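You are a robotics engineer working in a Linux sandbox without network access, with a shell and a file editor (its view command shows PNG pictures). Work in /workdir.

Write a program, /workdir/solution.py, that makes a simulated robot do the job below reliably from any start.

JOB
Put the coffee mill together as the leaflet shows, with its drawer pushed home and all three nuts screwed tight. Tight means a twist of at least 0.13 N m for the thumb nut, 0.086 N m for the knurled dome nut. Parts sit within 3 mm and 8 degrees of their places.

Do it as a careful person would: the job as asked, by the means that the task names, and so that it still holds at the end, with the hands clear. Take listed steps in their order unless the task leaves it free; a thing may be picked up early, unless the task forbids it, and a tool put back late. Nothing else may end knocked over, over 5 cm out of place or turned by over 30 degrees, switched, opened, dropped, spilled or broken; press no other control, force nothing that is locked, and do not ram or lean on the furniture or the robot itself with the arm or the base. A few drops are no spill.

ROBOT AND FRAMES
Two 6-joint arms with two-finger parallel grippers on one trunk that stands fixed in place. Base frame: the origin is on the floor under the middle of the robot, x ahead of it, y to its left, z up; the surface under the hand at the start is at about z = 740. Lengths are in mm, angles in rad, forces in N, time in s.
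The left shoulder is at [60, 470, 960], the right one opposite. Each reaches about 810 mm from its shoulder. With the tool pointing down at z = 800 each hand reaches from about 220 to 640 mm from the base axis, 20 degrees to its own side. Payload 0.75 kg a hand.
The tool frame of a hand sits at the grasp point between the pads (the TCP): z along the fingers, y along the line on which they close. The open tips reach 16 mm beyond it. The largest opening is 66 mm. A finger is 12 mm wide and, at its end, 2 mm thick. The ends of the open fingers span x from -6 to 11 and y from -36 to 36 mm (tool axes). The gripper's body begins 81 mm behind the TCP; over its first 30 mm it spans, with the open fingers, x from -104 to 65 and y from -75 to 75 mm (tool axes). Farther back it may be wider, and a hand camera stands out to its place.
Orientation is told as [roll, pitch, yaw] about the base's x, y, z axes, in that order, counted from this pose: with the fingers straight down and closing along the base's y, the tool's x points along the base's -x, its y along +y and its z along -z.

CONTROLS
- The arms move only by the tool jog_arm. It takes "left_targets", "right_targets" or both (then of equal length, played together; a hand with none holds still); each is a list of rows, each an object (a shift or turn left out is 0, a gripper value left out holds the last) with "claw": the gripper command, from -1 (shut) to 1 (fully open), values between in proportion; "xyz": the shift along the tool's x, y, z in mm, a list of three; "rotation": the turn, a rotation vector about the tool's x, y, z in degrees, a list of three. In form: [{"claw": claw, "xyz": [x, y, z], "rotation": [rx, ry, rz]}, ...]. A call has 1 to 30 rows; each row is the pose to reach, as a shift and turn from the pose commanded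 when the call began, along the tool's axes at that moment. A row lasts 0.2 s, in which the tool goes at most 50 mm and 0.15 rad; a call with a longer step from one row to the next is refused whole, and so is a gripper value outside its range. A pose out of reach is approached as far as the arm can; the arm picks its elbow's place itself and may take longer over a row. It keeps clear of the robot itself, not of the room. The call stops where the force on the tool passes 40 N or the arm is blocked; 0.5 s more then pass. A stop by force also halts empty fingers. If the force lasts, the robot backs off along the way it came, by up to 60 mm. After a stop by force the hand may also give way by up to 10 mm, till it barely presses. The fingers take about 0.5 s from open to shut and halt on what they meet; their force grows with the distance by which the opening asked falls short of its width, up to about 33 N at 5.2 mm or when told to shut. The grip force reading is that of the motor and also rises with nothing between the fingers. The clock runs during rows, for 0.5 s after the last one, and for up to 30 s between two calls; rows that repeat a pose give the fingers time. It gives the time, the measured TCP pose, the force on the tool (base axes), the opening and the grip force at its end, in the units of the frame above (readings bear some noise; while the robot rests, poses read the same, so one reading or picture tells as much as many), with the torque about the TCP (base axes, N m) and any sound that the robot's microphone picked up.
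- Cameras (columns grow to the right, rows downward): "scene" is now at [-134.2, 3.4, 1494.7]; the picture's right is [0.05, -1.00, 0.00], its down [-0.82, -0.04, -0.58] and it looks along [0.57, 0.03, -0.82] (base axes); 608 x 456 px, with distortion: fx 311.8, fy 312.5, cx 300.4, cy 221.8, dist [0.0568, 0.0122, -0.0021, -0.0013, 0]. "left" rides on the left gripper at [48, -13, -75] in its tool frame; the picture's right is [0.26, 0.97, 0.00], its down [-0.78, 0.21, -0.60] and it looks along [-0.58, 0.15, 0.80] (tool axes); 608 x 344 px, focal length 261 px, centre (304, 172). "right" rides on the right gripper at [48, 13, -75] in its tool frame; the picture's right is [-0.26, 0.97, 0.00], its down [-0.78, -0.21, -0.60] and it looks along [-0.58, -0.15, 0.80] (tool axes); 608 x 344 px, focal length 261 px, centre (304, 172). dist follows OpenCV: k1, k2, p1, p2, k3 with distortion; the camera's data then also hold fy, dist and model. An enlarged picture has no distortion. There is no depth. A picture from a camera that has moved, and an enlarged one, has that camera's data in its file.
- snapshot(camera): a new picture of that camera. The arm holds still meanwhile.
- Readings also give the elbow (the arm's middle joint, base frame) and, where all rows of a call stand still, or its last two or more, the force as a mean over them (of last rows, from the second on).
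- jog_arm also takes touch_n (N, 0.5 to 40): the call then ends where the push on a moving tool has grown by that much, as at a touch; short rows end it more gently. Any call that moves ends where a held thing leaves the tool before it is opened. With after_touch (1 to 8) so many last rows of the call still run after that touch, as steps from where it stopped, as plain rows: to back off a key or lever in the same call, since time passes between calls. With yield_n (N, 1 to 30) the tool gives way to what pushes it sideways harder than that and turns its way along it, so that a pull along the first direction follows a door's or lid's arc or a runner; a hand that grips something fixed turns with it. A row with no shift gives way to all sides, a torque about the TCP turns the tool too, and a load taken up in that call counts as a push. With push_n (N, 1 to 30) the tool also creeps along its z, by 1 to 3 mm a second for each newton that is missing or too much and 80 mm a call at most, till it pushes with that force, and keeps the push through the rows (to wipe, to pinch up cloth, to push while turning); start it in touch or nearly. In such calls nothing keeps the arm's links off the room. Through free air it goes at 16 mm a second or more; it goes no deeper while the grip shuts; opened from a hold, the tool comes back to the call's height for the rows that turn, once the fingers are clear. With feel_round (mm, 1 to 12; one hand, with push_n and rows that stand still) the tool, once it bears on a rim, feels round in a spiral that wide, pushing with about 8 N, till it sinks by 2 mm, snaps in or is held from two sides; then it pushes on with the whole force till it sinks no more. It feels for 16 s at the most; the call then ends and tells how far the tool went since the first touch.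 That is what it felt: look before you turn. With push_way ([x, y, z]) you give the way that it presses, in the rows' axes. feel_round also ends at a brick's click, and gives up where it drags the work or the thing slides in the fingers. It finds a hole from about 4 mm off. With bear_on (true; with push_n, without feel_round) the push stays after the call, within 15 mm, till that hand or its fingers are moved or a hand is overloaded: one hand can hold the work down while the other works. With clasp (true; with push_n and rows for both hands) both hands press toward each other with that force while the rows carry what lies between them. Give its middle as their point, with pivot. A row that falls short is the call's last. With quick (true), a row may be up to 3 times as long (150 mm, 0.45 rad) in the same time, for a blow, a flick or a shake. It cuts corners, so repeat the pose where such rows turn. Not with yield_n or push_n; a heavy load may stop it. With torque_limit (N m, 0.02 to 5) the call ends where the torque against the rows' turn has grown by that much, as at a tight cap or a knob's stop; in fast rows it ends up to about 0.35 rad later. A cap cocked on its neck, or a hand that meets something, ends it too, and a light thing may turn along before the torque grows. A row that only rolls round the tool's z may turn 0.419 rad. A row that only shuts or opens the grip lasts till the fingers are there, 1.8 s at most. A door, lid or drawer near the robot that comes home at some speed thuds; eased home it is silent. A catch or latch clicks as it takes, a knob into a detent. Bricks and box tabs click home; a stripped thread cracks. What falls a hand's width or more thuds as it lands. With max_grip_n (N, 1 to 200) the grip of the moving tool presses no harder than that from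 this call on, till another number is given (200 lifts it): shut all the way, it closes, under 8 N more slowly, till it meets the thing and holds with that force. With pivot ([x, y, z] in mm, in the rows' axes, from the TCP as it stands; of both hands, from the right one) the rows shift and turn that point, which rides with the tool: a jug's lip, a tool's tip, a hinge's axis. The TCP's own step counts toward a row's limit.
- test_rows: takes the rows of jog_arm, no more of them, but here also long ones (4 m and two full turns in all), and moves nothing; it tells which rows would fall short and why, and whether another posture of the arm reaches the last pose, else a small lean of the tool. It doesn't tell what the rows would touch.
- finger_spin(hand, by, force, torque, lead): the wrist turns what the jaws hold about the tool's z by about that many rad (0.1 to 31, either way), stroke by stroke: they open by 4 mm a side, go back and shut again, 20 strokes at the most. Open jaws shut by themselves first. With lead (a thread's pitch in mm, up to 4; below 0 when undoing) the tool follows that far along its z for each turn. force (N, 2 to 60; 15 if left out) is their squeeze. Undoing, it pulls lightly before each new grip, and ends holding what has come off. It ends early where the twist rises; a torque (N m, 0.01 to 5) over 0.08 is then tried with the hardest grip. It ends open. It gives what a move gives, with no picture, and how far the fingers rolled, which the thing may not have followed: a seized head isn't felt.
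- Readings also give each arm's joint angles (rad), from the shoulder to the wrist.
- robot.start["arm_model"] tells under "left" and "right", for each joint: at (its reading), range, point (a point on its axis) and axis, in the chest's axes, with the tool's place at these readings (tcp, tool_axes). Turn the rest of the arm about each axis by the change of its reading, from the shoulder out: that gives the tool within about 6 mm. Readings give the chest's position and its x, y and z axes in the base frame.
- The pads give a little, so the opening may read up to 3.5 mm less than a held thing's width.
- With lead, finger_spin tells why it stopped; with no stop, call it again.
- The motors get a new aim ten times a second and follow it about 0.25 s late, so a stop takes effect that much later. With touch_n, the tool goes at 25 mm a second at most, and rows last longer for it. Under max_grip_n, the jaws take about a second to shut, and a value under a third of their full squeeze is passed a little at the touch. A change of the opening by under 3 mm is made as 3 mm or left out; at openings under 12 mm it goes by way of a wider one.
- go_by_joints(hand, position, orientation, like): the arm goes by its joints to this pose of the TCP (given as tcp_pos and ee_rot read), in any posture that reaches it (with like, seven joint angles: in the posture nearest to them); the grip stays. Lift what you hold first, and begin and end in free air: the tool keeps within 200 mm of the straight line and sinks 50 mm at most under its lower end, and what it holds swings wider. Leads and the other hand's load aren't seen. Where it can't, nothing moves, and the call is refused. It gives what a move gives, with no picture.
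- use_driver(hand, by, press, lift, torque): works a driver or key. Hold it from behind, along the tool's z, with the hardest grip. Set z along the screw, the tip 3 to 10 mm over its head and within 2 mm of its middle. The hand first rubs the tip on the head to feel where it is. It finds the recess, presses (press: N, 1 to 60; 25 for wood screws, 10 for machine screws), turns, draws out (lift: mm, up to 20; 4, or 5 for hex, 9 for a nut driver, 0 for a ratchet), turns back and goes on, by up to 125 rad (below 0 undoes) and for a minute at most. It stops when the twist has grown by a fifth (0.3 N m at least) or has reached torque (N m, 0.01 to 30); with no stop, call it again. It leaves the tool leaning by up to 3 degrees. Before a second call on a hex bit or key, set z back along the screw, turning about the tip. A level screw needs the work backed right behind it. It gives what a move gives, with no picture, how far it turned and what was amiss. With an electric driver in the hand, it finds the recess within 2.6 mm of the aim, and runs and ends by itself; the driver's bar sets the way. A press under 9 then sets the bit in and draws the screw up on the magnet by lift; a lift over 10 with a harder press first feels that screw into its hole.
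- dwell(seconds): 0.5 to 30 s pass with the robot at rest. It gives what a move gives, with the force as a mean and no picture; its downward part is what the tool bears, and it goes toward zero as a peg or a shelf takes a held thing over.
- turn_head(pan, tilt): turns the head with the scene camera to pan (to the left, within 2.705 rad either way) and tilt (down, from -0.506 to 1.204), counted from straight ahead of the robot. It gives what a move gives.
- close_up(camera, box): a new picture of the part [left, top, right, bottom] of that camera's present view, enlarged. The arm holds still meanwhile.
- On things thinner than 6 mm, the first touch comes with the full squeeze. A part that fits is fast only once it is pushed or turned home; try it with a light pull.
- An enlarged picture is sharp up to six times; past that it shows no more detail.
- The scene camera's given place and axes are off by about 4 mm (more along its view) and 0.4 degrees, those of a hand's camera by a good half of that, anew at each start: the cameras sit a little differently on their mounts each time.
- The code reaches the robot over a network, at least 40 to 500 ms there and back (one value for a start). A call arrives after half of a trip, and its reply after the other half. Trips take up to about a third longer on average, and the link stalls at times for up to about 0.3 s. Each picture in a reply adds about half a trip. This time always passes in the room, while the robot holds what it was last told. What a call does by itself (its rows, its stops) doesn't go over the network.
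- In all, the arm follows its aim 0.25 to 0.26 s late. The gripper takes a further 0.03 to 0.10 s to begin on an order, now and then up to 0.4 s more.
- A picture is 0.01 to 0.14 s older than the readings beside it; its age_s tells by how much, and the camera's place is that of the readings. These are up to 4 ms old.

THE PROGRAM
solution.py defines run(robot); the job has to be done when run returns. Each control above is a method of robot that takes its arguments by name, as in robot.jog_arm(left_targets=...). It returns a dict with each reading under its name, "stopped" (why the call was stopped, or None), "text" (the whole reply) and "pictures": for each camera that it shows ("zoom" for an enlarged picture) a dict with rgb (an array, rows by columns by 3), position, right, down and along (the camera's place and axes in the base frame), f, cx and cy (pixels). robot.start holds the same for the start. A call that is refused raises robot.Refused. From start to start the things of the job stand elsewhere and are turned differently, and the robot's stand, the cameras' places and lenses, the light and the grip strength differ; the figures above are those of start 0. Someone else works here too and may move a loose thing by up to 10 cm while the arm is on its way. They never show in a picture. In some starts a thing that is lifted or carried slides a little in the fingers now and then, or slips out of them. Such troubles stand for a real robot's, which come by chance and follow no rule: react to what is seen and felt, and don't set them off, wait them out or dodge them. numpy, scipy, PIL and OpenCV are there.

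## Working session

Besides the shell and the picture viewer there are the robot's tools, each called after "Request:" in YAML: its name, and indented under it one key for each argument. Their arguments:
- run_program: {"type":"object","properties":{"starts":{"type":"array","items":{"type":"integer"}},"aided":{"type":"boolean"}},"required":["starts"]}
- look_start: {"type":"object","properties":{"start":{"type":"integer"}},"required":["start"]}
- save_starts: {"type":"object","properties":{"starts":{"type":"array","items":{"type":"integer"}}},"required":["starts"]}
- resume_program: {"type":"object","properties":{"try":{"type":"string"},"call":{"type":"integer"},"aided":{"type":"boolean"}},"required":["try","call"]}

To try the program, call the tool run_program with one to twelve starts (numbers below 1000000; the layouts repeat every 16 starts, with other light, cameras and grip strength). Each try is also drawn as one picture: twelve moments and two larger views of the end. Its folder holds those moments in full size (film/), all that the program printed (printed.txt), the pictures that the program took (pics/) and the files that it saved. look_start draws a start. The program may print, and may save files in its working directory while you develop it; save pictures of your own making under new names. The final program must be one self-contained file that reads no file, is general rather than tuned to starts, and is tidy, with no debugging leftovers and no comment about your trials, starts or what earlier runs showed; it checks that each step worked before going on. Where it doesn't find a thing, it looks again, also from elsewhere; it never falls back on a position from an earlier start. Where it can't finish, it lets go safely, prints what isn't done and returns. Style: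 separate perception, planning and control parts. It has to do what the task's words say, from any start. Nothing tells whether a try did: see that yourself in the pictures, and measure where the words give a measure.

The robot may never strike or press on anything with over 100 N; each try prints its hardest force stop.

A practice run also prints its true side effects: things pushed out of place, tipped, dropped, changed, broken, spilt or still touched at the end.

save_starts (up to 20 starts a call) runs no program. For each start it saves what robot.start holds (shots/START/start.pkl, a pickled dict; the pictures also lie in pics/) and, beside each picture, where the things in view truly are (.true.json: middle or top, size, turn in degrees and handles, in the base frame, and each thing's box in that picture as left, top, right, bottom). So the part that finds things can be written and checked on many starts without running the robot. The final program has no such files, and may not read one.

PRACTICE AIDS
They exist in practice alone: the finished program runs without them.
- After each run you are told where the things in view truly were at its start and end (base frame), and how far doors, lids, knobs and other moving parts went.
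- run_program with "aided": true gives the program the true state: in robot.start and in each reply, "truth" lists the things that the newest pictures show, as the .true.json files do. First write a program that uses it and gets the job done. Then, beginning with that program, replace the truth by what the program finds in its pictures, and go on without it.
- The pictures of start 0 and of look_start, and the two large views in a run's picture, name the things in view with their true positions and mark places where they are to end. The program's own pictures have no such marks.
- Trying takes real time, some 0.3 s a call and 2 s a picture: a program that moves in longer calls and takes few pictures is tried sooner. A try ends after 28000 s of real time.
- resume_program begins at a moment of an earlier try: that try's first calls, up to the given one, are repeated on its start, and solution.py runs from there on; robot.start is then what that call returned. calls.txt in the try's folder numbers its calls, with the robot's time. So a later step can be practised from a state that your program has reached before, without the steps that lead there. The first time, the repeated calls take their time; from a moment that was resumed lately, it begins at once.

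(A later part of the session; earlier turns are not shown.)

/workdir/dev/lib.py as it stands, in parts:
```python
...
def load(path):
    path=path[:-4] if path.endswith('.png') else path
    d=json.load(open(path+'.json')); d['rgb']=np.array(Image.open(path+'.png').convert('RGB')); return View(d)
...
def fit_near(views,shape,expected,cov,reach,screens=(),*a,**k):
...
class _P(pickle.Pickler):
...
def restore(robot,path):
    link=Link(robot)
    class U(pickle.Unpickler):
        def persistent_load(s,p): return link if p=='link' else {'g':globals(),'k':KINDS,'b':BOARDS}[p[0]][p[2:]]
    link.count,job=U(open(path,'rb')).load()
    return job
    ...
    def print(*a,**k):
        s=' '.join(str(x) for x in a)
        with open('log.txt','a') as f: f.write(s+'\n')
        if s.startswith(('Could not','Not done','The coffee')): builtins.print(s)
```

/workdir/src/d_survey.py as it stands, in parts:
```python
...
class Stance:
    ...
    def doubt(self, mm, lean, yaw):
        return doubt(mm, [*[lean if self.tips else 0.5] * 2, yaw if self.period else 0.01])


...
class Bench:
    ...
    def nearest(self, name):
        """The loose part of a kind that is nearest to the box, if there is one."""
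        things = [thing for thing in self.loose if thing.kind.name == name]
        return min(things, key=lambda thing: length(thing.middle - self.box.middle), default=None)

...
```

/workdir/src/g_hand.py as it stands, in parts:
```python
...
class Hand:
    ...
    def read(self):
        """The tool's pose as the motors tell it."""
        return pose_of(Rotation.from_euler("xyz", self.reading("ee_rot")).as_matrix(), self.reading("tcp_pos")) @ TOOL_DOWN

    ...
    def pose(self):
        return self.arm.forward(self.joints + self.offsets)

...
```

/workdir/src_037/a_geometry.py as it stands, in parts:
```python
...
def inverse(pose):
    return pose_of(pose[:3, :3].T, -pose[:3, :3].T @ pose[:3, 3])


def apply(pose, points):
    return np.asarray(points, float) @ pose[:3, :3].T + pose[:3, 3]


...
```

```bash
cd /workdir && cat src/c_fit.py src/d_cameras.py
```

```text
# =============================================================================
# Perception: fitting the shapes to the edges in pictures.
# =============================================================================


class View:
    """A picture without distortion, with its camera's pose."""

    def __init__(self, picture):
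        self.rgb = np.asarray(picture["rgb"])
        self.size = np.array(self.rgb.shape[1::-1])
        self.focal = float(picture["f"])
        self.centre = np.array([picture["cx"], picture["cy"]], float) - 0.5
        axes = np.stack([picture["right"], picture["down"], picture["along"]], 1)
        self.pose = pose_of(Rotation.from_matrix(axes).as_matrix(), picture["position"])
        self.screens = []
        self._slopes = {}

    @property
    def eye(self):
        return self.pose[:3, 3]

    @cached_property
    def edge_map(self):
        return EdgeMap(self)

    def project(self, points):
        local = apply(inverse(self.pose), points)
        return self.centre + self.focal * local[..., :2] / np.maximum(local[..., 2:], 1.0)

    def rays(self, pixels):
        flat = (np.asarray(pixels, float) - self.centre) / self.focal
        return unit(np.concatenate([flat, np.ones_like(flat[..., :1])], -1) @ self.pose[:3, :3].T)

    def on_level(self, pixels, z):
        rays = self.rays(pixels)
        return self.eye + rays * (z - self.eye[2]) / rays[..., 2:]

    def holds(self, pixels, border=2):
        return np.all((pixels >= border) & (pixels <= self.size - 1 - border), axis=-1)

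    def slopes(self, blur):
        """The relative change of each colour per pixel, to the right and downwards."""
        if blur not in self._slopes:
            light = cv2.GaussianBlur(np.log(self.rgb.astype(np.float32) + 25.0), (0, 0), blur)
            self._slopes[blur] = [cv2.Scharr(light, -1, *way) * (blur / 13.0) for way in ((1, 0), (0, 1))]
        return self._slopes[blur]

    def halved(self):
        right, down, along, position = self.pose[:3].T
        return View({"rgb": cv2.pyrDown(self.rgb), "f": self.focal / 2, "cx": self.centre[0] / 2 + 0.5, "cy": self.centre[1] / 2 + 0.5,
                     "right": right, "down": down, "along": along, "position": position})

    def forget(self):
        """Frees what has been worked out from the picture."""
        self._slopes = {}
        self.__dict__.pop("edge_map", None)

    def hidden(self, points, bodies):
        hidden = np.zeros(len(points), bool)
        for mesh, pose in bodies:
            back, rest = inverse(pose), np.flatnonzero(~hidden)
            hidden[rest] = mesh.hides(apply(back, self.eye), apply(back, points[rest]))
        return hidden


class Outline:
    """Evenly spaced points on the lines that some bodies show in a view."""

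    def __init__(self, view, bodies, screens=(), spacing=5.0, most=700):
        ends, owners, numbers = [], [], []
        for k, (mesh, pose) in enumerate(bodies):
            edges = mesh.outline(apply(inverse(pose), view.eye))
            ends.append(apply(pose, mesh.corners[mesh.edges[edges]]))
            owners.append(np.full(len(edges), k))
            numbers.append(edges)
        ends, owners, numbers = np.concatenate(ends), np.concatenate(owners), np.concatenate(numbers)
        ahead = ((ends - view.eye) @ view.pose[:3, 2]).min(1) > 5.0
        spans = np.linalg.norm(np.diff(view.project(ends), axis=1)[:, 0], axis=1)
        total = np.r_[0.0, np.cumsum(np.minimum(spans, 2000.0) * ahead)]
        marks = np.arange(spacing / 2, total[-1], max(spacing, total[-1] / (4 * most)))
        edge = np.searchsorted(total, marks, side="right") - 1
        share = (marks - total[edge]) / (total[edge + 1] - total[edge])
        ways = ends[edge, 1] - ends[edge, 0]
        points = ends[edge, 0] + ways * share[:, None]
        keep = np.flatnonzero(view.holds(view.project(points), 3))
        keep = keep[::1 + len(keep) // (2 * most)]
        keep = keep[~view.hidden(points[keep], [*view.screens, *screens, *bodies])]
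        self.view, self.points = view, points[keep]
        self.owners, self.edges, self.shares = owners[edge[keep]], numbers[edge[keep]], share[keep]
        self.pixels = view.project(self.points)
        along = unit(view.project(self.points + unit(ways[keep]) * 0.1) - self.pixels)
        self.normals = along[:, ::-1] * [1.0, -1.0]

    def __len__(self):
        return len(self.points)

    def contrast(self, reach, blur):
        """How strong an edge along the line is at each pixel's step across it."""
        steps = np.arange(-reach, reach + 1)
        spots = (self.pixels[:, None] + self.normals[:, None] * steps[:, None]).astype(np.float32)
        side = (self.normals[:, None, ::-1] * [1.5, -1.5]).astype(np.float32)
        dx, dy = (sum(cv2.remap(slope, spots + k * side, None, cv2.INTER_LINEAR) for k in (-1, 0, 1)) / 3
                  for slope in self.view.slopes(blur))
        nx, ny = self.normals.T[:, :, None, None]
        return np.linalg.norm(dx * nx + dy * ny, axis=2), np.linalg.norm(dy * nx - dx * ny, axis=2)

    def edges_near(self, reach, blur=1.0, count=4):
        """For each point the offsets and weights of the strongest edges within reach."""
        across, along = self.contrast(reach + 1, blur)
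        before, here, after = across[:, :-2], across[:, 1:-1], across[:, 2:]
        clear = np.maximum(here - 1.5 * along[:, 1:-1] - EDGE_FLOOR, 0.0) * ((here > before) & (here >= after))
        fine = 0.5 * (before - after) / np.minimum(before - 2 * here + after, -1e-9)
        best = np.argsort(-clear, axis=1)[:, :count]
        clear = np.take_along_axis(clear, best, 1)
        return best - reach + np.clip(np.take_along_axis(fine, best, 1), -0.5, 0.5), clear / (clear + EDGE_HALF)

    def leverage(self, origin):
        """How far each point moves across its line, in pixels, per step of the bodies."""
        axes = self.view.pose[:3, :3]
        local = (self.points - self.view.eye) @ axes
        depth = local[:, 2:]
        slant = -(self.normals * local[:, :2]).sum(1, keepdims=True) / depth
        push = (self.view.focal / depth * np.hstack([self.normals, slant])) @ axes.T
        return np.hstack([push, np.cross(self.points - origin, push)])


EDGE_FLOOR = 0.012
EDGE_HALF = 0.06


def doubt(mm, degrees, lever=(0.0, 0.0, 0.0)):
    """The covariance of a pose that may shift, and turn about a point at lever from its origin."""
    spread = np.diag(np.r_[np.ones(3) * mm, np.radians(np.ones(3) * degrees)])
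    spread[:3, 3:] = cross_matrix(np.asarray(lever, float)) @ spread[3:, 3:]
    return spread @ spread.T


class Fit:
    """A pose, with the share of its outline that lies on edges and what doubt is left."""

    def __init__(self, pose, score=0.0, count=0, covariance=None):
        self.pose, self.score, self.count, self.covariance = pose, score, count, covariance


def fit_pose(views, shape, start, covariance, prior=None, screens=(), reaches=(12, 8, 5, 3, 3)):
    """Moves a shape, a list of meshes with their poses in it, onto the edges in the views."""
    prior = start if prior is None else prior
    stiffness = np.linalg.inv(covariance)
    pose, score, count, normal = start, 0.0, 0, stiffness
    for reach in reaches:
        bodies = [(mesh, pose @ place) for mesh, place in shape]
        outlines = [line for line in (Outline(view, bodies, screens) for view in views) if len(line)]
        count = sum(map(len, outlines))
        if count < 12:
            return Fit(pose, 0.0, count, covariance)
        found = [line.edges_near(reach, 1.0 if reach < 10 else 1.6) for line in outlines]
        offsets, strengths = (np.concatenate(part) for part in zip(*found))
        leverage = np.concatenate([line.leverage(pose[:3, 3]) for line in outlines])
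        step, strain = np.zeros(6), gap(prior, pose)
        for width in np.geomspace(reach / 1.5, max(0.6, reach / 6), 6):
            misses = offsets - (leverage @ step)[:, None]
            weights = strengths * np.exp(-0.5 * (misses / width) ** 2)
            weights = weights / (weights.sum(1, keepdims=True) + 0.15)
            weights = weights * (0.25 / (width ** 2 + 0.3))
            normal = leverage.T @ (leverage * weights.sum(1, keepdims=True)) + stiffness
            step = np.linalg.solve(normal, leverage.T @ (weights * offsets).sum(1) - stiffness @ strain)
        misses = offsets - (leverage @ step)[:, None]
        score = float((strengths * np.exp(-0.5 * (misses / 1.0) ** 2)).max(1).mean())
        pose = moved(pose, step)
    return Fit(pose, score, count, np.linalg.inv(normal))


class EdgeMap:
    """A view's edges, sorted by direction and widened, to slide outlines over."""

    DIRECTIONS = 12

    def __init__(self, view, shrink=2):
        self.shrink = shrink
        dx, dy = view.slopes(1.0 if shrink < 3 else 1.6)
        xx, yy, xy = (cv2.GaussianBlur(np.einsum("ijk,ijk->ij", a, b), (0, 0), 1.0) for a, b in ((dx, dx), (dy, dy), (dx, dy)))
        even, odd = xx - yy, 2 * xy
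        size = np.hypot(even, odd) + 1e-12
        even, odd, strength = even / size, odd / size, np.maximum(np.sqrt(size) - 1.5 * EDGE_FLOOR, 0.0)
        strength /= strength + EDGE_HALF
        self.layers = np.zeros((self.DIRECTIONS, *strength[::shrink, ::shrink].shape), np.float32)
        for k, (cosine, sine, _) in enumerate(circle(0.5, 0.0, self.DIRECTIONS)):
            layer = strength * cv2.pow(cv2.addWeighted(even, cosine, odd, sine, 0.5), 6)
            layer = cv2.GaussianBlur(cv2.dilate(layer, np.ones((3, 3), np.uint8)), (0, 0), 0.6 * shrink)
            self.layers[k] = layer[::shrink, ::shrink]

    def slide(self, outline, reach):
        """The outline's mean match for every shift within reach pixels, and those shifts."""
        n = int(np.ceil(reach / self.shrink))
        height, width = self.layers.shape[1:]
        angles = np.arctan2(outline.normals[:, 1], outline.normals[:, 0])
        layers = np.round(angles * self.DIRECTIONS / np.pi).astype(int) % self.DIRECTIONS
        total = np.zeros((2 * n + 1, 2 * n + 1), np.float32)
        for layer, (x, y) in zip(layers, np.round(outline.pixels / self.shrink).astype(int)):
            left, top, right, bottom = max(x - n, 0), max(y - n, 0), min(x + n + 1, width), min(y + n + 1, height)
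            total[top - y + n:bottom - y + n, left - x + n:right - x + n] += self.layers[layer, top:bottom, left:right]
        return total / max(len(outline), 1), np.arange(-n, n + 1) * self.shrink

    def best_shifts(self, outline, reach, count=1):
        total, shifts = self.slide(outline, reach)
        rows, columns = np.nonzero(total >= cv2.dilate(total, np.ones((5, 5), np.uint8)))
        order = np.argsort(-total[rows, columns])[:count]
        return [(float(total[rows[k], columns[k]]), np.array([shifts[columns[k]], shifts[rows[k]]])) for k in order]


def fit_near(views, shape, expected, covariance, reach, screens=(), rolls=(-3.0, 0.0, 3.0), scales=(1.0,)):
    """Fits a shape that may lie up to reach mm beside where it is expected."""
    view, starts = views[0], []
    edges = view.edge_map
    middle = apply(expected @ shape[0][1], shape[0][0].middle)
    ray, pixel = middle - view.eye, view.project(middle)
    pixels = reach * view.focal / max(ray @ view.pose[:3, 2], 30.0)
    for roll in rolls:
        for scale in scales:
            pose = shift(ray * (scale - 1)) @ turn(ray, roll, middle) @ expected
            outline = Outline(view, [(mesh, pose @ place) for mesh, place in shape], screens, 6.0, 250)
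            for match, offset in edges.best_shifts(outline, pixels, 2):
                starts.append((match, shift(view.rays(pixel + offset) * length(ray) * scale - ray * scale) @ pose))
    starts.sort(key=lambda start: -start[0])
    fits = [fit_pose(views, shape, pose, covariance, expected, screens) for _, pose in starts[:3]]
    return max(fits, key=lambda fit: fit.score)


def fit_best(view, shape, guesses, covariance, reach, screens=(), least_count=20):
    """Fits a shape that lies within reach mm of one of many guesses."""
    starts = []
    for guess in guesses:
        middle = apply(guess @ shape[0][1], shape[0][0].middle)
        outline = Outline(view, [(mesh, guess @ place) for mesh, place in shape], screens, 6.0, 150)
        match = view.edge_map.best_shifts(outline, reach * view.focal / length(middle - view.eye))[0][0]
        starts.append((match * min(len(outline) / least_count, 1.0), guess))
    starts.sort(key=lambda start: -start[0])
    fits = [fit_near([view], shape, guess, covariance, reach, screens, (0.0,)) for _, guess in starts[:2]]
    return max(fits, key=lambda fit: fit.score * min(fit.count / least_count, 1.0))

# =============================================================================
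# Perception: the cameras.
# =============================================================================


class Camera:
    """Takes enlarged pictures of places, given in the frame of the camera's pose."""

    def __init__(self, link, name, picture):
        self.link, self.name = link, name
        self.size = np.array(picture["rgb"].shape[1::-1], float)
        self.matrix = np.array([[picture["f"], 0, picture["cx"]], [0, picture.get("fy", picture["f"]), picture["cy"]],
                                [0, 0, 1.0]])
        self.distortion = np.asarray(picture.get("dist", np.zeros(5)), float)

    def close_up(self, pose, points=None, margin=0.0):
        """A view that holds the points, with a margin in mm; without points, the widest one."""
        low, high = np.zeros(2), self.size
        if points is not None:
            local = apply(inverse(pose), points).reshape(-1, 3)
            local[:, 2] = np.maximum(local[:, 2], 20.0)
            pixels = cv2.projectPoints(local, np.zeros(3), np.zeros(3), self.matrix, self.distortion)[0][:, 0]
            pad = margin * self.matrix[0, 0] / local[:, 2:]
            low, high = np.clip((pixels - pad).min(0), 0, self.size), np.clip((pixels + pad).max(0), 0, self.size)
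        span = self.size * np.clip(((high - low) / self.size).max(), 1 / 6, 1.0)
        corner = np.clip((low + high - span) / 2, 0, self.size - span)
        box = [int(round(value)) for value in (*corner, *(corner + span))]
        view = View(self.link.call("close_up", camera=self.name, box=box)["pictures"]["zoom"])
        view.pose = pose
        return view


def plan_view(views, xs, ys, scale):
    """Joins views from one point into one that looks straight down, with scale mm a pixel on the table."""
    eye = views[0].eye
    size = (int((ys[1] - ys[0]) / scale), int((xs[1] - xs[0]) / scale))
    plan = View({"rgb": np.zeros((size[1], size[0], 3), np.uint8), "f": (eye[2] - TABLE_Z) / scale,
                 "cx": (ys[1] - eye[1]) / scale, "cy": (xs[1] - eye[0]) / scale,
                 "right": -Y, "down": -X, "along": -Z, "position": eye})
    total, weight = np.zeros(plan.rgb.shape, np.float32), np.full(plan.rgb.shape[:2], 1e-6, np.float32)
    corners = (np.array([[2, 2], [3, 2], [3, 3], [2, 3]]) * size / 5).astype(np.float32)
    for view in views:
        seen = view.project(plan.on_level(corners, TABLE_Z)).astype(np.float32)
        warp = cv2.getPerspectiveTransform(seen, corners)
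        ramps = [np.maximum(np.minimum(np.arange(n), np.arange(n)[::-1]) - 2.0, 0.0) for n in view.size]
        share = cv2.warpPerspective((np.minimum.outer(ramps[1], ramps[0]) ** 3).astype(np.float32), warp, size)
        total += cv2.warpPerspective(view.rgb, warp, size, flags=cv2.INTER_CUBIC) * share[..., None]
        weight += share
    plan.rgb = np.clip(total / weight[..., None] + 0.5, 0, 255).astype(np.uint8)
    plan.rgb[weight < 0.5] = np.median(views[0].rgb, axis=(0, 1))
    return plan
```

```bash
cd /workdir && cat src/d_survey.py
```

```text
# =============================================================================
# Perception: finding the parts on the table.
# =============================================================================


def ring_of(radius, z, n=6):
    return circle(radius, z, n).tolist()


def lying(mesh, degrees):
    """The pose in which a round part lies on z = 0, with its top towards x."""
    pose = turn(Y, degrees)
    return shift(0.0, 0.0, -apply(pose, mesh.corners)[:, 2].min()) @ pose


class Stance:
    """A way that a part rests: its pose, after how many degrees it looks the same, whether it may be tipped, and spots of its colours."""

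    def __init__(self, period, tips, pose=HERE, **spots):
        self.period, self.tips, self.pose = period, tips, pose
        self.spots = [(colour, np.array(point, float)) for colour, points in spots.items() for point in points]

    def doubt(self, mm, lean, yaw):
        return doubt(mm, [*[lean if self.tips else 0.5] * 2, yaw if self.period else 0.01])


class Kind:
    """A sort of part: its shape, its stances, and how far it may twist and slide between the fingers."""

    def __init__(self, name, mesh, *stances, twist=0.0, slide=12.0, least=0.33):
        self.name, self.mesh, self.shape, self.stances = name, mesh, [(mesh, HERE)], stances
        self.twist, self.slide, self.least = twist, slide, least

    def stance_at(self, pose):
        return self.stances[-1 if tilt_of(pose) > 50 else 0]

    def unrolled(self, pose):
        """The same pose, but with the x of a round part that lies pointing down."""
        return pose if self.stance_at(pose) is self.stances[0] else pose @ turn(Z, heading(-pose[2, :2]))


KINDS = {kind.name: kind for kind in (
    Kind("box", BOX, Stance(360, False, red=[[x, y, LID_Z] for x in (-64, 0, 64) for y in (-64, 0, 64) if x or y],
                            brass=[[STUD_XY, STUD_XY, 95], [-STUD_XY, -STUD_XY, 95]], steel=ring_of(11, POCKET_Z, 4))),
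    Kind("hopper", HOPPER, Stance(180, True, brass=ring_of(38, 40, 8) + [[x, 0, 3] for x in (-75, -55, 55, 75)]), twist=3.0),
    Kind("ring", RING, Stance(60, True, steel=ring_of(19.5, 23, 12))),
    Kind("crank", CRANK, Stance(360, True, steel=[[0, 0, 8], [20, 0, 3], [35, 0, 3], [50, 0, 3]], red=[[80, 0, 18], [80, 0, 30]]),
         twist=3.0),
    Kind("drawer", DRAWER, Stance(360, True, red=[[x, -35, 36] for x in (-24, -12, 0, 12, 24)], brass=[[0, -50, 24]],
                                  plain=[[x, y, 30] for x in (-26, 26) for y in (10, 50)])),
    Kind("spindle", SPINDLE, Stance(60, False, steel=ring_of(5, 24, 4) + [[0, 0, 33]], plain=ring_of(25, 24, 4)),
         Stance(360, True, lying(SPINDLE, 96.7), steel=[[0, -7, 19], [0, 7, 19], *([0, 0, z] for z in (19, 30, 45, 60, 75, 90))],
                plain=[[0, y, z] for y in (-18, 18) for z in (50, 80)]), twist=3.0, slide=36.0),
    Kind("thumb nut", THUMB_NUT, Stance(0, False, brass=ring_of(6.5, 15) + [[0, 0, 5], [0, 0, 10]], plain=ring_of(24, 8)),
         Stance(180, False, lying(THUMB_NUT, 90), brass=[[0, y, z] for y in (-5, 5) for z in (4, 12)],
                plain=[[0, -24, 8], [0, 24, 8], [0, 0, -18], [0, 0, 34]])),
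    Kind("dome nut", DOME_NUT, Stance(0, False, chrome=ring_of(4, 18, 4), plain=ring_of(22, 12)),
         Stance(360, False, lying(DOME_NUT, 90), chrome=[[-8, y, z] for y in (-3, 3) for z in (7, 13)],
                plain=[[0, -24, 10], [0, 24, 10], [0, 0, -15], [0, 0, 36]]), least=0.18))}
BOARDS = {"left": Mesh(block((-120, 120), (-95, 95), (0, 9.5))), "right": Mesh(block((-120, 120), (-105, 105), (0, 9.5)))}
TABLE_X, TABLE_Y = (200.0, 790.0), (-500.0, 560.0)
FARTHEST_X = 715.0
PLAN_SCALE = 0.7
SCAN = np.array([-170.0, 170.0])


def ramp(value, low, high):
    return np.clip((value - low) / (high - low), 0.0, 1.0)


def colour_maps(view):
    """How much each pixel looks like each material, judged against the table. Paper and the robot count as plain."""
    light = np.log(view.rgb.astype(np.float32) + 8.0)
    light -= np.median(light[::2, ::2].reshape(-1, 3), axis=0)
    warm, yellow, dark = light[..., 0] - light[..., 1], light[..., 1] - light[..., 2], -light.mean(2)
    grey = ramp(-warm, 0.08, 0.17) * ramp(-yellow, 0.08, 0.2)
    maps = {"brass": ramp(yellow, 0.2, 0.42)}
    maps["red"] = ramp(warm, 0.04, 0.12) * ramp(dark, 0.15, 0.35) * (1 - maps["brass"])
    maps["steel"] = np.maximum(ramp(dark, 0.35, 0.7) * ramp(-warm, -0.06, 0.04), grey)
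    maps["chrome"] = grey * ramp(-dark, -0.7, -0.4)
    sheets = cv2.morphologyEx((grey > 0.5).astype(np.uint8), cv2.MORPH_OPEN, np.ones((15, 31), np.uint8))
    sheets = cv2.dilate(cv2.morphologyEx(sheets, cv2.MORPH_CLOSE, np.ones((1, 151), np.uint8)), np.ones((7, 75), np.uint8))
    maps = {colour: shares * (1 - sheets) for colour, shares in maps.items()}
    maps["plain"] = 1 - np.max(list(maps.values()), axis=0)
    return maps


def covered(view, mesh, pose):
    """The pixels that a body takes up."""
    mask = np.zeros(view.rgb.shape[:2], np.uint8)
    for face in np.round(view.project(apply(pose, mesh.faces))).astype(np.int32):
        cv2.fillConvexPoly(mask, face, 1)
    return cv2.dilate(mask, np.ones((3, 3), np.uint8)) > 0


class Survey:
    """What stands where in a plan view. Things that have been found hide what is looked for later."""

    GRID = 3.0

    def __init__(self, plan):
        self.plan, self.coarse, self.bodies = plan, plan.halved(), []
        self.colours = colour_maps(self.coarse)

    def add(self, mesh, pose, beneath=False):
        """Takes a body's colours out of the search. Of one that may be beneath what is looked for, only the wood's."""
        self.bodies.append((mesh, pose))
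        mask = covered(self.coarse, mesh, pose)
        for colour in ("red", "plain") if beneath else self.colours:
            self.colours[colour][mask] = 0.7 if colour == "plain" else 0.0

    def guesses(self, kind, stance, level):
        """The poses at which the colours fit best."""
        maps = {colour: cv2.GaussianBlur(shares, (0, 0), 1.25) for colour, shares in self.colours.items()}
        size = (int((FARTHEST_X - TABLE_X[0]) / self.GRID), int((TABLE_Y[1] - TABLE_Y[0]) / self.GRID))
        cells = np.array([[0, 0], [100, 0], [0, 100]], np.float32)
        period, peaks = max(stance.period, 1.0), []
        for yaw in np.arange(0.0, period, 10.0):
            first = upright(TABLE_X[0], TABLE_Y[0], level, yaw) @ stance.pose
            own, plain = [], []
            for colour, point in stance.spots:
                pixels = self.coarse.project(apply(first, point) + np.c_[cells, np.zeros(3)] * self.GRID)
                warp = cv2.getAffineTransform(cells, pixels.astype(np.float32))
                shares = cv2.warpAffine(maps[colour], warp, size, flags=cv2.INTER_LINEAR | cv2.WARP_INVERSE_MAP)
                (plain if colour == "plain" else own).append(shares)
            match = np.mean(own, axis=0) * (0.3 + 0.7 * np.mean(plain, axis=0) if plain else 1.0)
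            for row, column in zip(*np.nonzero((match >= cv2.dilate(match, np.ones((9, 9)))) & (match > 0.25))):
                peaks.append((match[row, column], yaw, shift(column * self.GRID, row * self.GRID, 0.0) @ first))
        kept = []
        for match, yaw, pose in sorted(peaks, key=lambda peak: -peak[0]):
            middle = apply(pose, kind.mesh.middle)
            if all(length(middle - apply(other, kind.mesh.middle)) > 20 or abs(wrap(yaw - its, period)) > 25 for _, its, other in kept):
                kept.append((match, yaw, pose))
                if len(kept) == (12 if period == 360 else 8):
                    break
        return [(match, pose) for match, _, pose in kept]

    def slid(self, kind, pose, reach):
        """How well the outline matches at its best shift within reach mm, and the pose there."""
        middle = apply(pose, kind.mesh.middle)
        outline = Outline(self.plan, [(kind.mesh, pose)], self.bodies, 6.0, 150)
        match, offset = self.plan.edge_map.best_shifts(outline, reach / PLAN_SCALE)[0]
        there = self.plan.on_level(self.plan.project(middle) + offset, middle[2])
        return match * min(len(outline) / 20, 1.0), shift(there - middle) @ pose

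    def refined(self, kind, stance, pose):
        """Turns and tips a guess for as long as its outline matches better."""
        match, pose = self.slid(kind, pose, 8 + kind.mesh.radius / 3)
        for degrees in (10.0, 10.0, 5.0, 5.0, 2.5):
            middle = apply(pose, kind.mesh.middle)
            ways = [*([Z, -Z] if stance.period else []), *(circle(1, 0, 8) if stance.tips else [])]
            tried = [self.slid(kind, turn(way, degrees, middle) @ pose, 8 + kind.mesh.radius / 6) for way in ways]
            match, pose = max([(match, pose), *tried], key=lambda one: one[0])
        return match, pose

    def find(self, kind, level=(TABLE_Z + BOARD_Z) / 2):
        """The best fit of a kind of part that rests at about a height. Its score is 0 where there is none."""
        fits = [(0.0, Fit(HERE))]
        for stance in kind.stances:
            starts = [(colours, *self.refined(kind, stance, guess)) for colours, guess in self.guesses(kind, stance, level)]
            for colours, _, pose in sorted(starts, key=lambda start: -start[1] - 0.2 * start[0])[:4]:
                spread = stance.doubt([8, 8, 6 if kind.mesh is BOX else 1], 4.0, 6.0)
                fit = fit_pose([self.plan], kind.shape, pose, spread, screens=self.bodies, reaches=(12, 8, 6, 4, 3, 3))
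                fit.pose = kind.unrolled(fit.pose)
                fits.append((fit.score + 0.3 * colours - (0.0 if stance is kind.stances[0] else 0.12), fit))
        return max(fits, key=lambda fit: fit[0])[1]

    def find_mill(self, shape, last):
        """The box with what is fitted to it, turned the same way round as it last was."""
        fits = [] if last is None else [fit_near([self.plan], shape, last, doubt([10, 10, 3], [0.3, 0.3, 4]), 30.0)]
        if not fits or fits[0].score < 0.5:
            fits.append(self.find(KINDS["box"], TABLE_Z))
            if last is not None and abs(wrap(yaw_of(fits[-1].pose) - yaw_of(last))) > 90:
                fits[-1].pose = fits[-1].pose @ turn(Z, 180)
        if max(fit.score for fit in fits) < 0.25:
            raise Trouble("the box is not in sight")
        return max(fits, key=lambda fit: fit.score)

    def find_board(self, side):
        mesh, fits = BOARDS[side], []
        edges = EdgeMap(self.plan, 4)
        for yaw in range(-12, 13, 2):
            pose = upright(540.0, 230.0 if side == "left" else -190.0, TABLE_Z, yaw)
            match, offset = edges.best_shifts(Outline(self.plan, [(mesh, pose)], (), 10.0, 150), 230)[0]
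            there = self.plan.on_level(self.plan.project(pose[:3, 3]) + offset, TABLE_Z)
            fits.append((match, shift(there - pose[:3, 3]) @ pose))
        pose = max(fits, key=lambda fit: fit[0])[1]
        return fit_pose([self.plan], [(mesh, HERE)], pose, doubt([8, 8, 0.3], [0.1, 0.1, 3]), screens=self.bodies)


def fit_stances(view, kind, pose, screens):
    """Fits a part that has been seen at about a pose. A nut's stance and heading are easily mistaken, so all are tried."""
    middle, height = apply(pose, kind.mesh.middle), apply(pose, kind.mesh.corners)[:, 2].min()
    if "nut" not in kind.name:
        return fit_near([view], kind.shape, pose, kind.stance_at(pose).doubt([5, 5, 2], 4.0, 6.0), 10.0, screens)
    fits = []
    for stance in kind.stances:
        centred = shift(-apply(stance.pose, kind.mesh.middle) * [1, 1, 0]) @ stance.pose
        guesses = [upright(*middle[:2], height, yaw) @ centred for yaw in range(0, max(stance.period, 1), 15)]
        fits.append(fit_best(view, kind.shape, guesses, stance.doubt([5, 5, 4], 4.0, 8.0), 10.0, screens))
    return max(fits, key=lambda fit: fit.score)


def opening_shows(view, box):
    """Above 0 where a view shows the drawer's dark opening at the box's -y, below 0 where it shows a plain wall."""
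    xs, zs = (grid.ravel() for grid in np.meshgrid(np.arange(-56.0, 57.0, 2.0), np.arange(13.0, 40.0, 2.0)))
    points = apply(box, np.stack([xs, np.full(len(xs), -60.5), zs], 1))
    pixels = view.project(points)
    seen = view.holds(pixels) & ~view.hidden(points, [(BOX, box), *view.screens])
    facing = unit(view.eye - points.mean(0)) @ -box[:3, 1]
    inner, outer = seen & (np.abs(xs) < 25), seen & (np.abs(xs) > 34)
    if facing < 0.1 or min(inner.sum(), outer.sum()) < 15:
        return 0.0
    light = cv2.remap(view.rgb.mean(2).astype(np.float32), pixels[None].astype(np.float32), None, cv2.INTER_LINEAR)[0] + 5
    return facing * (np.log(np.percentile(light[outer], 30) / np.percentile(light[inner], 30)) - 0.35)


class Thing:
    def __init__(self, kind, pose):
        self.kind, self.pose = kind, pose

    @property
    def body(self):
        return self.kind.mesh, self.pose

    @property
    def middle(self):
        return apply(self.pose, self.kind.mesh.middle)

    @property
    def stance(self):
        return self.kind.stance_at(self.pose)


SURVEY_ORDER = ("hopper", "ring", "crank", "drawer", "spindle", "thumb nut", "dome nut")


class Bench:
    """What is known to be where: the box, the parts that are fitted to it, the loose parts and the boards."""

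    def __init__(self, link):
        self.link, self.camera, self.head = link, Camera(link, "scene", link.robot.start["pictures"]["scene"]), None
        self.box, self.fitted, self.loose, self.boards, self.cups = None, [], [], [], []
        self.views, self.plan = [], None

    @property
    def mill(self):
        """The box with what is fitted to it, as a shape."""
        return [(BOX, HERE), *(part.body for part in self.fitted)]

    def bodies(self, without=None):
        mill = [] if self.box is None or without is self.box else [(mesh, self.box.pose @ place) for mesh, place in self.mill]
        return [*mill, *(thing.body for thing in self.loose if thing is not without), *self.cups]

    def part(self, name):
        """The part of a kind that was fitted last."""
        return [part for part in self.fitted if part.kind.name == name][-1]

    def nearest(self, name):
        """The loose part of a kind that is nearest to the box, if there is one."""
        things = [thing for thing in self.loose if thing.kind.name == name]
        return min(things, key=lambda thing: length(thing.middle - self.box.middle), default=None)

    def room(self, without=None):
        return Room(self.bodies(without), self.boards)

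    def photograph(self):
        if self.head is None:
            self.link.call("turn_head", pan=0.0, tilt=0.85)
            self.head = View(self.link.call("snapshot", camera="scene")["pictures"]["scene"]).pose
        xs, ys = np.linspace(*TABLE_X, 3), np.linspace(TABLE_Y[0] + 25, TABLE_Y[1] - 25, 4)
        self.views = [self.camera.close_up(self.head, rectangle(xs[i:], ys[k:], TABLE_Z), 12.0)
                      for i in range(2) for k in range(3)]

    def survey(self, held=()):
        """Finds everything in the newest photographs, but for the things that are held."""
        for view in self.views:
            view.pose = self.head
        self.plan = plan_view(self.views, (TABLE_X[0] - 10, TABLE_X[1] + 40), TABLE_Y, PLAN_SCALE)
        survey = Survey(self.plan)
        self.box = Thing(KINDS["box"], level(survey.find_mill(self.mill, self.box and self.box.pose).pose))
        for mesh, place in self.mill:
            survey.add(mesh, self.box.pose @ place)
        self.loose = []
        for name in SURVEY_ORDER:
            for _ in range(1 + (name == "thumb nut") - sum(part.kind.name == name for part in (*self.fitted, *held))):
                fit = survey.find(KINDS[name])
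                if fit.score > 0.25:
                    self.loose.append(Thing(KINDS[name], fit.pose))
                    survey.add(KINDS[name].mesh, fit.pose)
        self.boards = [(BOARDS[side], survey.find_board(side).pose) for side in BOARDS]
        for thing in self.loose:
            self.set_down(thing, self.plan.eye)
        self.cups = self.cups or [(CUP, thing.pose) for thing in self.loose if thing.kind.name == "spindle" and tilt_of(thing.pose) < 50]
        self.plan.forget()

    def scan(self, view, kind, spot):
        """The best fit of a kind of part round a spot in a hand's view. The spot is on the table or on the box's lid."""
        view.rgb = np.where(covered(view, *view.screens[0])[..., None], np.median(view.rgb, axis=(0, 1)), view.rgb).astype(np.uint8)
        survey = Survey(plan_view([view], spot[0] + SCAN, spot[1] + SCAN, PLAN_SCALE))
        if spot[2] > BOARD_Z:
            survey.add(*self.box.body, beneath=True)
        for body in self.bodies()[1 if spot[2] > BOARD_Z else 0:]:
            survey.add(*body)
        return survey.find(kind, spot[2])

    def set_down(self, thing, eye):
        """Moves a thing along the line of sight until it rests on the table or a board."""
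        ray, room = thing.middle - eye, Room([], self.boards)
        skin = apply(thing.pose, thing.kind.mesh.skin)
        for drop in np.arange(-12.0, 15.0):
            step = ray * drop / -ray[2]
            if (skin[:, 2] + step[2] - room.floor(skin + step, -3.0)).min() < 0.5:
                break
        thing.pose = shift(step) @ thing.pose

    def aim_head(self, box):
        """Corrects the head camera's axes so that it sees the box where the hands do."""
        eye, lid = self.head[:3, 3], Z * LID_Z
        seen, felt = unit(apply(self.box.pose, lid) - eye), unit(apply(box, lid) - eye)
        self.head = spin(np.cross(seen, felt), eye) @ self.head
```

```bash
cd /workdir && cat > /tmp/a.py <<'E'
exec(open('/workdir/dev/lib.py').read())
class R: start={}; 
job=restore(R(),'runs/038_start4/t01.pkl')
LOG['on']=False
hand=job.hands['left']; th=job.bench.nearest('drawer')
for n in ('046','049'):
    v=load(f'runs/038_start4/pics/{n}_zoom.png')
    print(n, v.eye)
    best=None
    f=fit_near([v],th.kind.shape,th.pose,doubt(15,6),40,())
    tool=v.pose@inverse(hand.mount)
    print(f.score, 'tool in drawer', np.round((inverse(f.pose)@tool)[:3],2))
    for s in (1,-1): print(' tip',np.round(apply(inverse(f.pose)@tool,np.array([[-1.3,s*33,16],[8.7,s*33,16]])),1))
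E
python3 /tmp/a.py
```

```text
046 [391.8 380.2 905. ]
0.3798105029336177 tool in drawer [[ -0.02  -0.99  -0.1    7.95]
 [ -0.99   0.01   0.16 -25.29]
 [ -0.16   0.1   -0.98 104.82]]
 tip [[-26.4 -21.2  92.7]
 [-26.7 -31.1  91.1]]
 tip [[ 39.2 -21.6  86. ]
 [ 39.  -31.5  84.4]]
049 [393.4 362.5 861.9]
0.5876441279300717 tool in drawer [[ -0.01  -1.     0.     6.29]
 [ -0.99   0.02   0.16 -21.39]
 [ -0.16  -0.    -0.99  49.83]]
 tip [[-26.6 -17.   34.2]
 [-26.8 -26.9  32.5]]
 tip [[ 39.4 -18.   34.3]
 [ 39.2 -27.9  32.7]]
```

```bash
cd /workdir && python3 - <<'E'
import re
for s in range(12):
    L=open(f'runs/038_start{s}/log.txt').read().split('\n')
    print('==',s)
    for i,l in enumerate(L):
        if l.startswith('Could not'):
            key={'drawer':'drawer','ring':'burr ','spindle':'spindle','hopper':'hopper','thumb':'thumb','crank':'crank','dome':'dome'}
            k=[v for kk,v in key.items() if kk in l.split(':')[0]][0]
            t=L[i+1]
            print('  ',l.split(':')[1][:34],'|',t.split()[2],[x for x in t.split('; ') if x.startswith(k)])
        elif l.startswith(('DROP','PUT','  STOP')) or (l.startswith('PICK') and any(x.startswith('Could') for x in L[max(0,i-14):i])): print('  ',l[:80])
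E
```

```text
== 0
   DROP ring plain [397. 217. 800.] strain 0.0
    the ring has slipped out of the f | 92 ['burr [402, 212, 752] y87.0 t0']
   PICK ring left 25 6.4
     STOP 115 jog_arm stopped in row 5 (left hand): the held thing left the tool; t
    the ring has slipped out of the f | 116 ['burr [401, 213, 752] y87.0 t0']
   PICK ring left 25 6.4
   DROP spindle plain [403.  36. 836.] strain 0.0
    the spindle has slipped out of th | 175 ['spindle [324, 19, 749] y-78.0 t97']
    no spindle is in sight. | 208 ['spindle [324, 19, 749] y-78.0 t97']
    no hand can take the spindle. | 230 ['spindle [324, 19, 749] y-78.0 t97']
    no hand can take the spindle. | 241 ['spindle [324, 19, 749] y-78.0 t97']
== 1
   DROP spindle plain [619. 147. 830.] strain 0.8478629002487601
    the spindle has slipped out of th | 127 ['spindle [667, -15, 749] y-53.0 t97']
    no hand can take the spindle. | 138 ['spindle [670, -19, 749] y-54.0 t97']
    no spindle is in sight. | 171 ['spindle [670, -19, 749] y-54.0 t97']
    no hand can take the spindle. | 189 ['spindle [670, -19, 749] y-54.0 t97']
== 2
   DROP spindle plain [474. 136. 796.] strain 0.0
    the spindle has slipped out of th | 119 ['spindle [527, 95, 749] y-126.0 t97']
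   PICK spindle left 19 16.0
   PUT spindle [292. 202. 755.] 45 97 15.038107938877507
     STOP 141 jog_arm stopped in row 4 (left hand): the held thing left the tool; t
    the spindle has slipped out of th | 142 ['spindle [544, 70, 749] y70.0 t97']
   PICK spindle left 24 16.2
   PUT spindle [316. 188. 755.] 75 97 14.103638440823504
   DROP hopper plain [ 605. -108.  820.] strain 1.4163840175326237
    the hopper has slipped out of the | 223 ['hopper [599, -104, 776] y-91.0 t0']
   PICK hopper right 30 4.7
     STOP 344 jog_arm stopped in row 5 (right hand): the held thing left the tool; 
    the crank has slipped out of the  | 345 ['crank [383, -144, 758] y38.0 t0']
   PICK crank right 9 3.3
== 3
   DROP drawer plain [429. 122. 822.] strain 0.0
    the drawer has slipped out of the | 66 ['drawer [432, 119, 769] y-39.0 t90']
    no drawer is in sight. | 101 ['drawer [432, 119, 769] y-39.0 t90']
    no drawer is in sight. | 135 ['drawer [432, 119, 769] y-39.0 t90']
    no drawer is in sight. | 170 ['drawer [432, 119, 769] y-39.0 t90']
== 4
    the drawer is not between the fin | 52 ['drawer [467, 353, 809] y-91.0 t42']
    no drawer is in sight. | 83 ['drawer [308, 475, 1058] y-67.0 t40']
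    no drawer is in sight. | 114 ['drawer [310, 472, 1060] y-67.0 t41']
    no drawer is in sight. | 145 ['drawer [310, 473, 1060] y-66.0 t41']
== 5
   DROP drawer plain [466. 366. 778.] strain 0.0
    the drawer has slipped out of the | 51 ['drawer [470, 362, 769] y-156.0 t0']
   PICK drawer left 14 0.6
   DROP spindle plain [513. 137. 808.] strain 0.0029283798193755605
    the spindle has slipped out of th | 143 ['spindle [515, 136, 794] y-90.0 t0']
   PICK spindle left 20 1.6
   DROP hopper plain [ 504. -186.  795.] strain 0.00390319219416457
    the hopper has slipped out of the | 211 ['hopper [506, -188, 776] y92.0 t0']
   PICK hopper right 5 1.7
   DROP thumb nut tilt [ 401. -120.  800.] strain 0.0
    the thumb nut has slipped out of  | 283 ['thumb [405, -115, 748] y40.0 t0', 'thumb [522, -66, 758] y-99.0 t0']
   PICK thumb nut right 20 2.1
   DROP thumb nut plain [ 480. -161.  803.] strain 1.1005892884188473
    the thumb nut has slipped out of  | 357 ['thumb [481, -159, 758] y41.0 t0', 'thumb [257, -111, 845] y-127.0 t0']
   PICK thumb nut right 10 1.4
== 6
   DROP spindle plain [542. 121. 807.] strain 0.026458240907028162
    the spindle has slipped out of th | 120 ['spindle [469, 129, 755] y85.0 t88']
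   PICK spindle left 2 14.9
   PUT spindle [276.  38. 755.] 75 97 14.26367328608974
   DROP thumb nut plain [ 453. -130.  776.] strain 0.006823380619199272
    the thumb nut has slipped out of  | 237 ['thumb [521, -129, 758] y50.0 t0', 'thumb [455, -130, 758] y-128.0 t0']
   PICK thumb nut right 5 0.7
   DROP thumb nut tilt [ 448. -113.  800.] strain inf
    the thumb nut has slipped out of  | 297 ['thumb [523, -129, 758] y50.0 t0', 'thumb [255, -131, 845] y29.0 t0']
   PICK thumb nut right 10 1.7
    the thumb nut is not where it was | 312 ['thumb [470, -149, 758] y25.0 t0', 'thumb [255, -131, 845] y29.0 t0']
   PICK thumb nut right 5 1.0
   DROP dome nut plain [ 348. -180.  785.] strain 0.0
    the dome nut has slipped out of t | 404 ['dome [389, -168, 751] y46.0 t90']
   PICK dome nut right 19 19.2
   PUT dome nut [ 317. -260.  751.] -75 90 17.75656807045367
== 7
     STOP 31 jog_arm stopped in row 19 (right hand): the held thing left the tool; 
   DROP spindle plain [554. 128. 817.] strain 0.05337619661761457
    the spindle has slipped out of th | 132 ['spindle [616, 83, 749] y169.0 t97']
   PICK spindle left 29 17.9
   PUT spindle [316. 188. 755.] 75 97 14.143667447116552
   DROP hopper plain [ 562. -212.  827.] strain 0.0
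    the hopper has slipped out of the | 219 ['hopper [597, -204, 787] y-84.0 t76']
    no hopper is in sight. | 247 ['hopper [597, -204, 787] y-84.0 t76']
    no hopper is in sight. | 275 ['hopper [597, -204, 787] y-84.0 t76']
    no hopper is in sight. | 303 ['hopper [597, -204, 787] y-84.0 t76']
== 8
   DROP drawer plain [471. 216. 840.] strain 0.0
    the drawer has slipped out of the | 44 ['drawer [468, 212, 769] y-148.0 t0']
   PICK drawer left 15 0.7
   DROP ring plain [539. 155. 782.] strain 0.0006796620642308154
    the ring has slipped out of the f | 113 ['burr [540, 154, 762] y-36.0 t0']
   PICK ring left 25 6.4
   DROP spindle plain [490.  77. 816.] strain 0.0228715194776591
    the spindle has slipped out of th | 165 ['spindle [485, 75, 794] y-85.0 t0']
   PICK spindle left 25 1.8
   DROP thumb nut plain [ 440. -120.  802.] strain 0.0
    the thumb nut has slipped out of  | 296 ['thumb [258, -133, 845] y-67.0 t0', 'thumb [440, -116, 758] y-172.0 t0']
   PICK thumb nut right 0 1.9
   DROP dome nut plain [ 422. -241.  797.] strain 0.0
    the dome nut has slipped out of t | 385 ['dome [370, -176, 751] y-162.0 t90']
   PICK dome nut right 45 6.4
== 9
   DROP ring plain [374.  15. 796.] strain 0.007646925794279359
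    the ring has slipped out of the f | 89 ['burr [390, 15, 757] y-10.0 t166']
   PICK ring left 32 6.4
   DROP spindle plain [443.  21. 840.] strain 0.017046812132275914
    the spindle has slipped out of th | 149 ['spindle [535, -4, 749] y-104.0 t97']
   PICK spindle left 34 20.7
    the spindle is not where it was. | 165 ['spindle [535, -4, 749] y-104.0 t97']
   PICK spindle left 34 20.6
   PUT spindle [344. 292. 755.] -105 97 15.579425442473651
   DROP thumb nut plain [ 471. -166.  793.] strain 0.0
    the thumb nut has slipped out of  | 284 ['thumb [536, -186, 758] y-124.0 t0', 'thumb [475, -164, 758] y141.0 t0']
   PICK thumb nut right 0 0.6
   DROP dome nut plain [ 342. -195.  799.] strain 0.0
    the dome nut has slipped out of t | 417 ['dome [347, -196, 750] y-20.0 t0']
   PICK dome nut right 15 1.8
== 10
   PUT drawer [300. 240. 740.] 105 0 10.532405843978788
   DROP ring plain [354.  79. 823.] strain 0.0
    the ring has slipped out of the f | 123 ['burr [376, 73, 752] y-110.0 t0']
   PICK ring left 25 6.2
   DROP thumb nut plain [ 465. -166.  784.] strain 0.0
    the thumb nut has slipped out of  | 252 ['thumb [464, -162, 758] y90.0 t0', 'thumb [520, -255, 758] y90.0 t0']
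   PICK thumb nut right 0 0.6
== 11
   DROP spindle plain [619. 147. 800.] strain 0.7276865760409704
     STOP 147 jog_arm stopped in row 3 (left hand): the force on the tool passed it
     STOP 159 jog_arm stopped in row 6 (left hand): the held thing left the tool; t
    the spindle has slipped out of th | 163 ['spindle [274, -106, 844] y-29.0 t90']
    no hand can take the spindle. | 193 ['spindle [274, -106, 844] y-29.0 t90']
    no hand can take the spindle. | 223 ['spindle [274, -106, 844] y-29.0 t90']
   PICK spindle right 23 5.9
    the spindle is not where it was. | 246 ['spindle [274, -106, 844] y-29.0 t90']
```

```bash
cd /workdir && grep -n "" runs/038_start11/log.txt | sed -n '/DROP spindle/,/TROUBLE/p' | cut -c1-200 | head -70
```

```text
84:DROP spindle plain [619. 147. 800.] strain 0.7276865760409704
85:  [45] spindle 0.05 n168 [ 0. -2.  1. -1. -0.  0.]
86:  SLID [ -0.05  15.27 -32.63  17.3    2.24   5.69] 0.052732675832449415 0.18442977153677217
87:  [46] box 0.65 n68 [-0.5  1.  -0.6  0.2  0.  -0. ]
88:  STOP 147 jog_arm stopped in row 3 (left hand): the force on the tool passed its limit at 40 N (the readings are from after the stop); the commanded pose is now the measured one
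89:  feed 32.0 [22.8 70.3] [ 0.2  3.7 -0.4]
90:  [47] spindle 0.03 n170 [ 0.1  1.6 -0.8  1.5 -0.1 -0.1]
91:  SLID [ -0.21  18.81 -33.66  20.01   2.77   5.6 ] 0.03229264588789992 0.17995590878876777
92:  [48] box 0.73 n38 [-0.6 -0.4  0.5 -0.  -0.   0.3]
93:  feed 67.2 [10.8 69.6] [ 4.3  0.5 -4.2]
94:  feed 67.1 [ 9.4 69.4] [ 0.6 12.2  2.3]
95:  feed 66.9 [ 7.5 69.1] [ 0.2 12.5  3.1]
96:  feed 66.6 [ 6.  68.5] [5.3 6.4 3.9]
97:  feed 66.0 [ 3.8 68. ] [5.2 6.1 5.6]
98:  feed 65.5 [ 0.8 66.9] [5.3 5.2 7. ]
99:  feed 64.4 [ 2.3 66.8] [7.  1.6 9. ]
100:  feed 64.3 [ 3.4 66.3] [10.7 -5.  10.9]
101:  feed 66.3 [ 3.6 66.1] [ 8.  -5.5 11.1]
102:  feed 66.1 [ 2.7 66.5] [ 5.9 -3.6 11.2]
103:  BLOCKED spindle 24.0
104:  STOP 159 jog_arm stopped in row 6 (left hand): the held thing left the tool; the commanded pose is now the measured one
105:Could not put in the spindle: the spindle has slipped out of the fingers.
106:  TROUBLE call 163 box [292, -77, 791] y-179.0 t0; drawer [291, -48, 769] y-179.0 t0; burr [292, -77, 827] y-119.0 t0; spindle [274, -106, 844] y-29.0 t90; hopper [605, -205, 776] y-90.0 t0; crank
```

```bash
cd /workdir && grep -H "SLID" runs/03[5-8]_start*/log.txt | cut -c1-170; python3 - <<'E'
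import re,glob,collections,numpy as np
S=collections.defaultdict(list)
for f in glob.glob('runs/03[5-7]_start*/log.txt'):
    for l in open(f):
        m=re.match(r'  \[(\d+)\] ([a-z ]+) ([\d.]+) n(\d+)',l)
        if m: S[m[2]].append((float(m[3]),f.split('/')[1][:3]+'_'+f.split('start')[1].split('/')[0]+':'+m[1]))
for k,v in S.items():
    v.sort(); print(k,len(v),np.percentile([x[0] for x in v],[1,5,50]),v[:7])
E
```

```text
runs/036_start13/log.txt:  SLID [-1.64  0.05 -5.57 -0.06  4.21  0.36] 0.5223126466685936 0.687345768681867
runs/036_start13/log.txt:  SLID [ -2.63  -2.53  -6.65 -14.6    8.72   0.43] 0.1279183089528597 0.20567907651515865
runs/036_start13/log.txt:  SLID [  2.36  -1.94   2.38 -10.35 -12.82   0.71] 0.5323167205308509 0.6167241318566206
runs/038_start11/log.txt:  SLID [ -0.05  15.27 -32.63  17.3    2.24   5.69] 0.052732675832449415 0.18442977153677217
runs/038_start11/log.txt:  SLID [ -0.21  18.81 -33.66  20.01   2.77   5.6 ] 0.03229264588789992 0.17995590878876777
runs/038_start2/log.txt:  SLID [  0.93  -0.84 -22.69  -0.65  -0.4    0.55] 0.18567080542395317 0.5120103968630577
other 72 [0.6101 0.7    0.75  ] [(0.39, '036_13:2'), (0.7, '036_14:1'), (0.7, '037_20:1'), (0.7, '037_22:1'), (0.7, '037_26:1'), (0.7, '037_30:2'), (0.72, '035_10:2')]
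box 1780 [0.45 0.5  0.61] [(0.26, '036_17:136'), (0.29, '036_17:139'), (0.29, '036_17:142'), (0.3, '036_17:145'), (0.33, '035_7:51'), (0.37, '036_17:137'), (0.37, '036_17:140')]
drawer 305 [0.4104 0.442  0.56  ] [(0.14, '037_19:9'), (0.24, '035_12:9'), (0.35, '036_0:11'), (0.41, '036_14:24'), (0.42, '036_0:114'), (0.42, '036_14:118'), (0.42, '037_16:159')]
ring 199 [0.57 0.59 0.73] [(0.57, '037_20:35'), (0.57, '037_29:45'), (0.57, '037_30:35'), (0.58, '036_0:35'), (0.58, '037_16:35'), (0.58, '037_26:36'), (0.59, '035_7:33')]
spindle 227 [0.42 0.47 0.56] [(0.4, '037_31:41'), (0.4, '037_31:43'), (0.42, '036_0:43'), (0.42, '037_26:52'), (0.45, '037_16:48'), (0.45, '037_31:40'), (0.46, '036_0:41')]
hopper 253 [0.5552 0.58   0.64  ] [(0.55, '036_8:49'), (0.55, '036_8:50'), (0.55, '037_16:58'), (0.56, '037_16:56'), (0.56, '037_18:56'), (0.57, '036_12:53'), (0.57, '036_8:51')]
thumb nut 544 [0.1886 0.5015 0.61  ] [(0.01, '036_3:68'), (0.03, '036_5:76'), (0.04, '037_29:95'), (0.17, '036_13:79'), (0.18, '036_13:73'), (0.18, '036_13:77'), (0.2, '036_13:70')]
crank 251 [0.325 0.445 0.56 ] [(0.31, '036_13:103'), (0.32, '036_13:102'), (0.32, '036_13:107'), (0.33, '036_13:105'), (0.36, '036_13:109'), (0.39, '036_12:102'), (0.41, '036_13:111')]
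dome nut 257 [0.2656 0.33   0.61  ] [(0.01, '036_13:118'), (0.13, '036_13:122'), (0.26, '035_6:114'), (0.27, '035_6:116'), (0.27, '035_6:118'), (0.28, '035_7:118'), (0.3, '035_7:127')]
```

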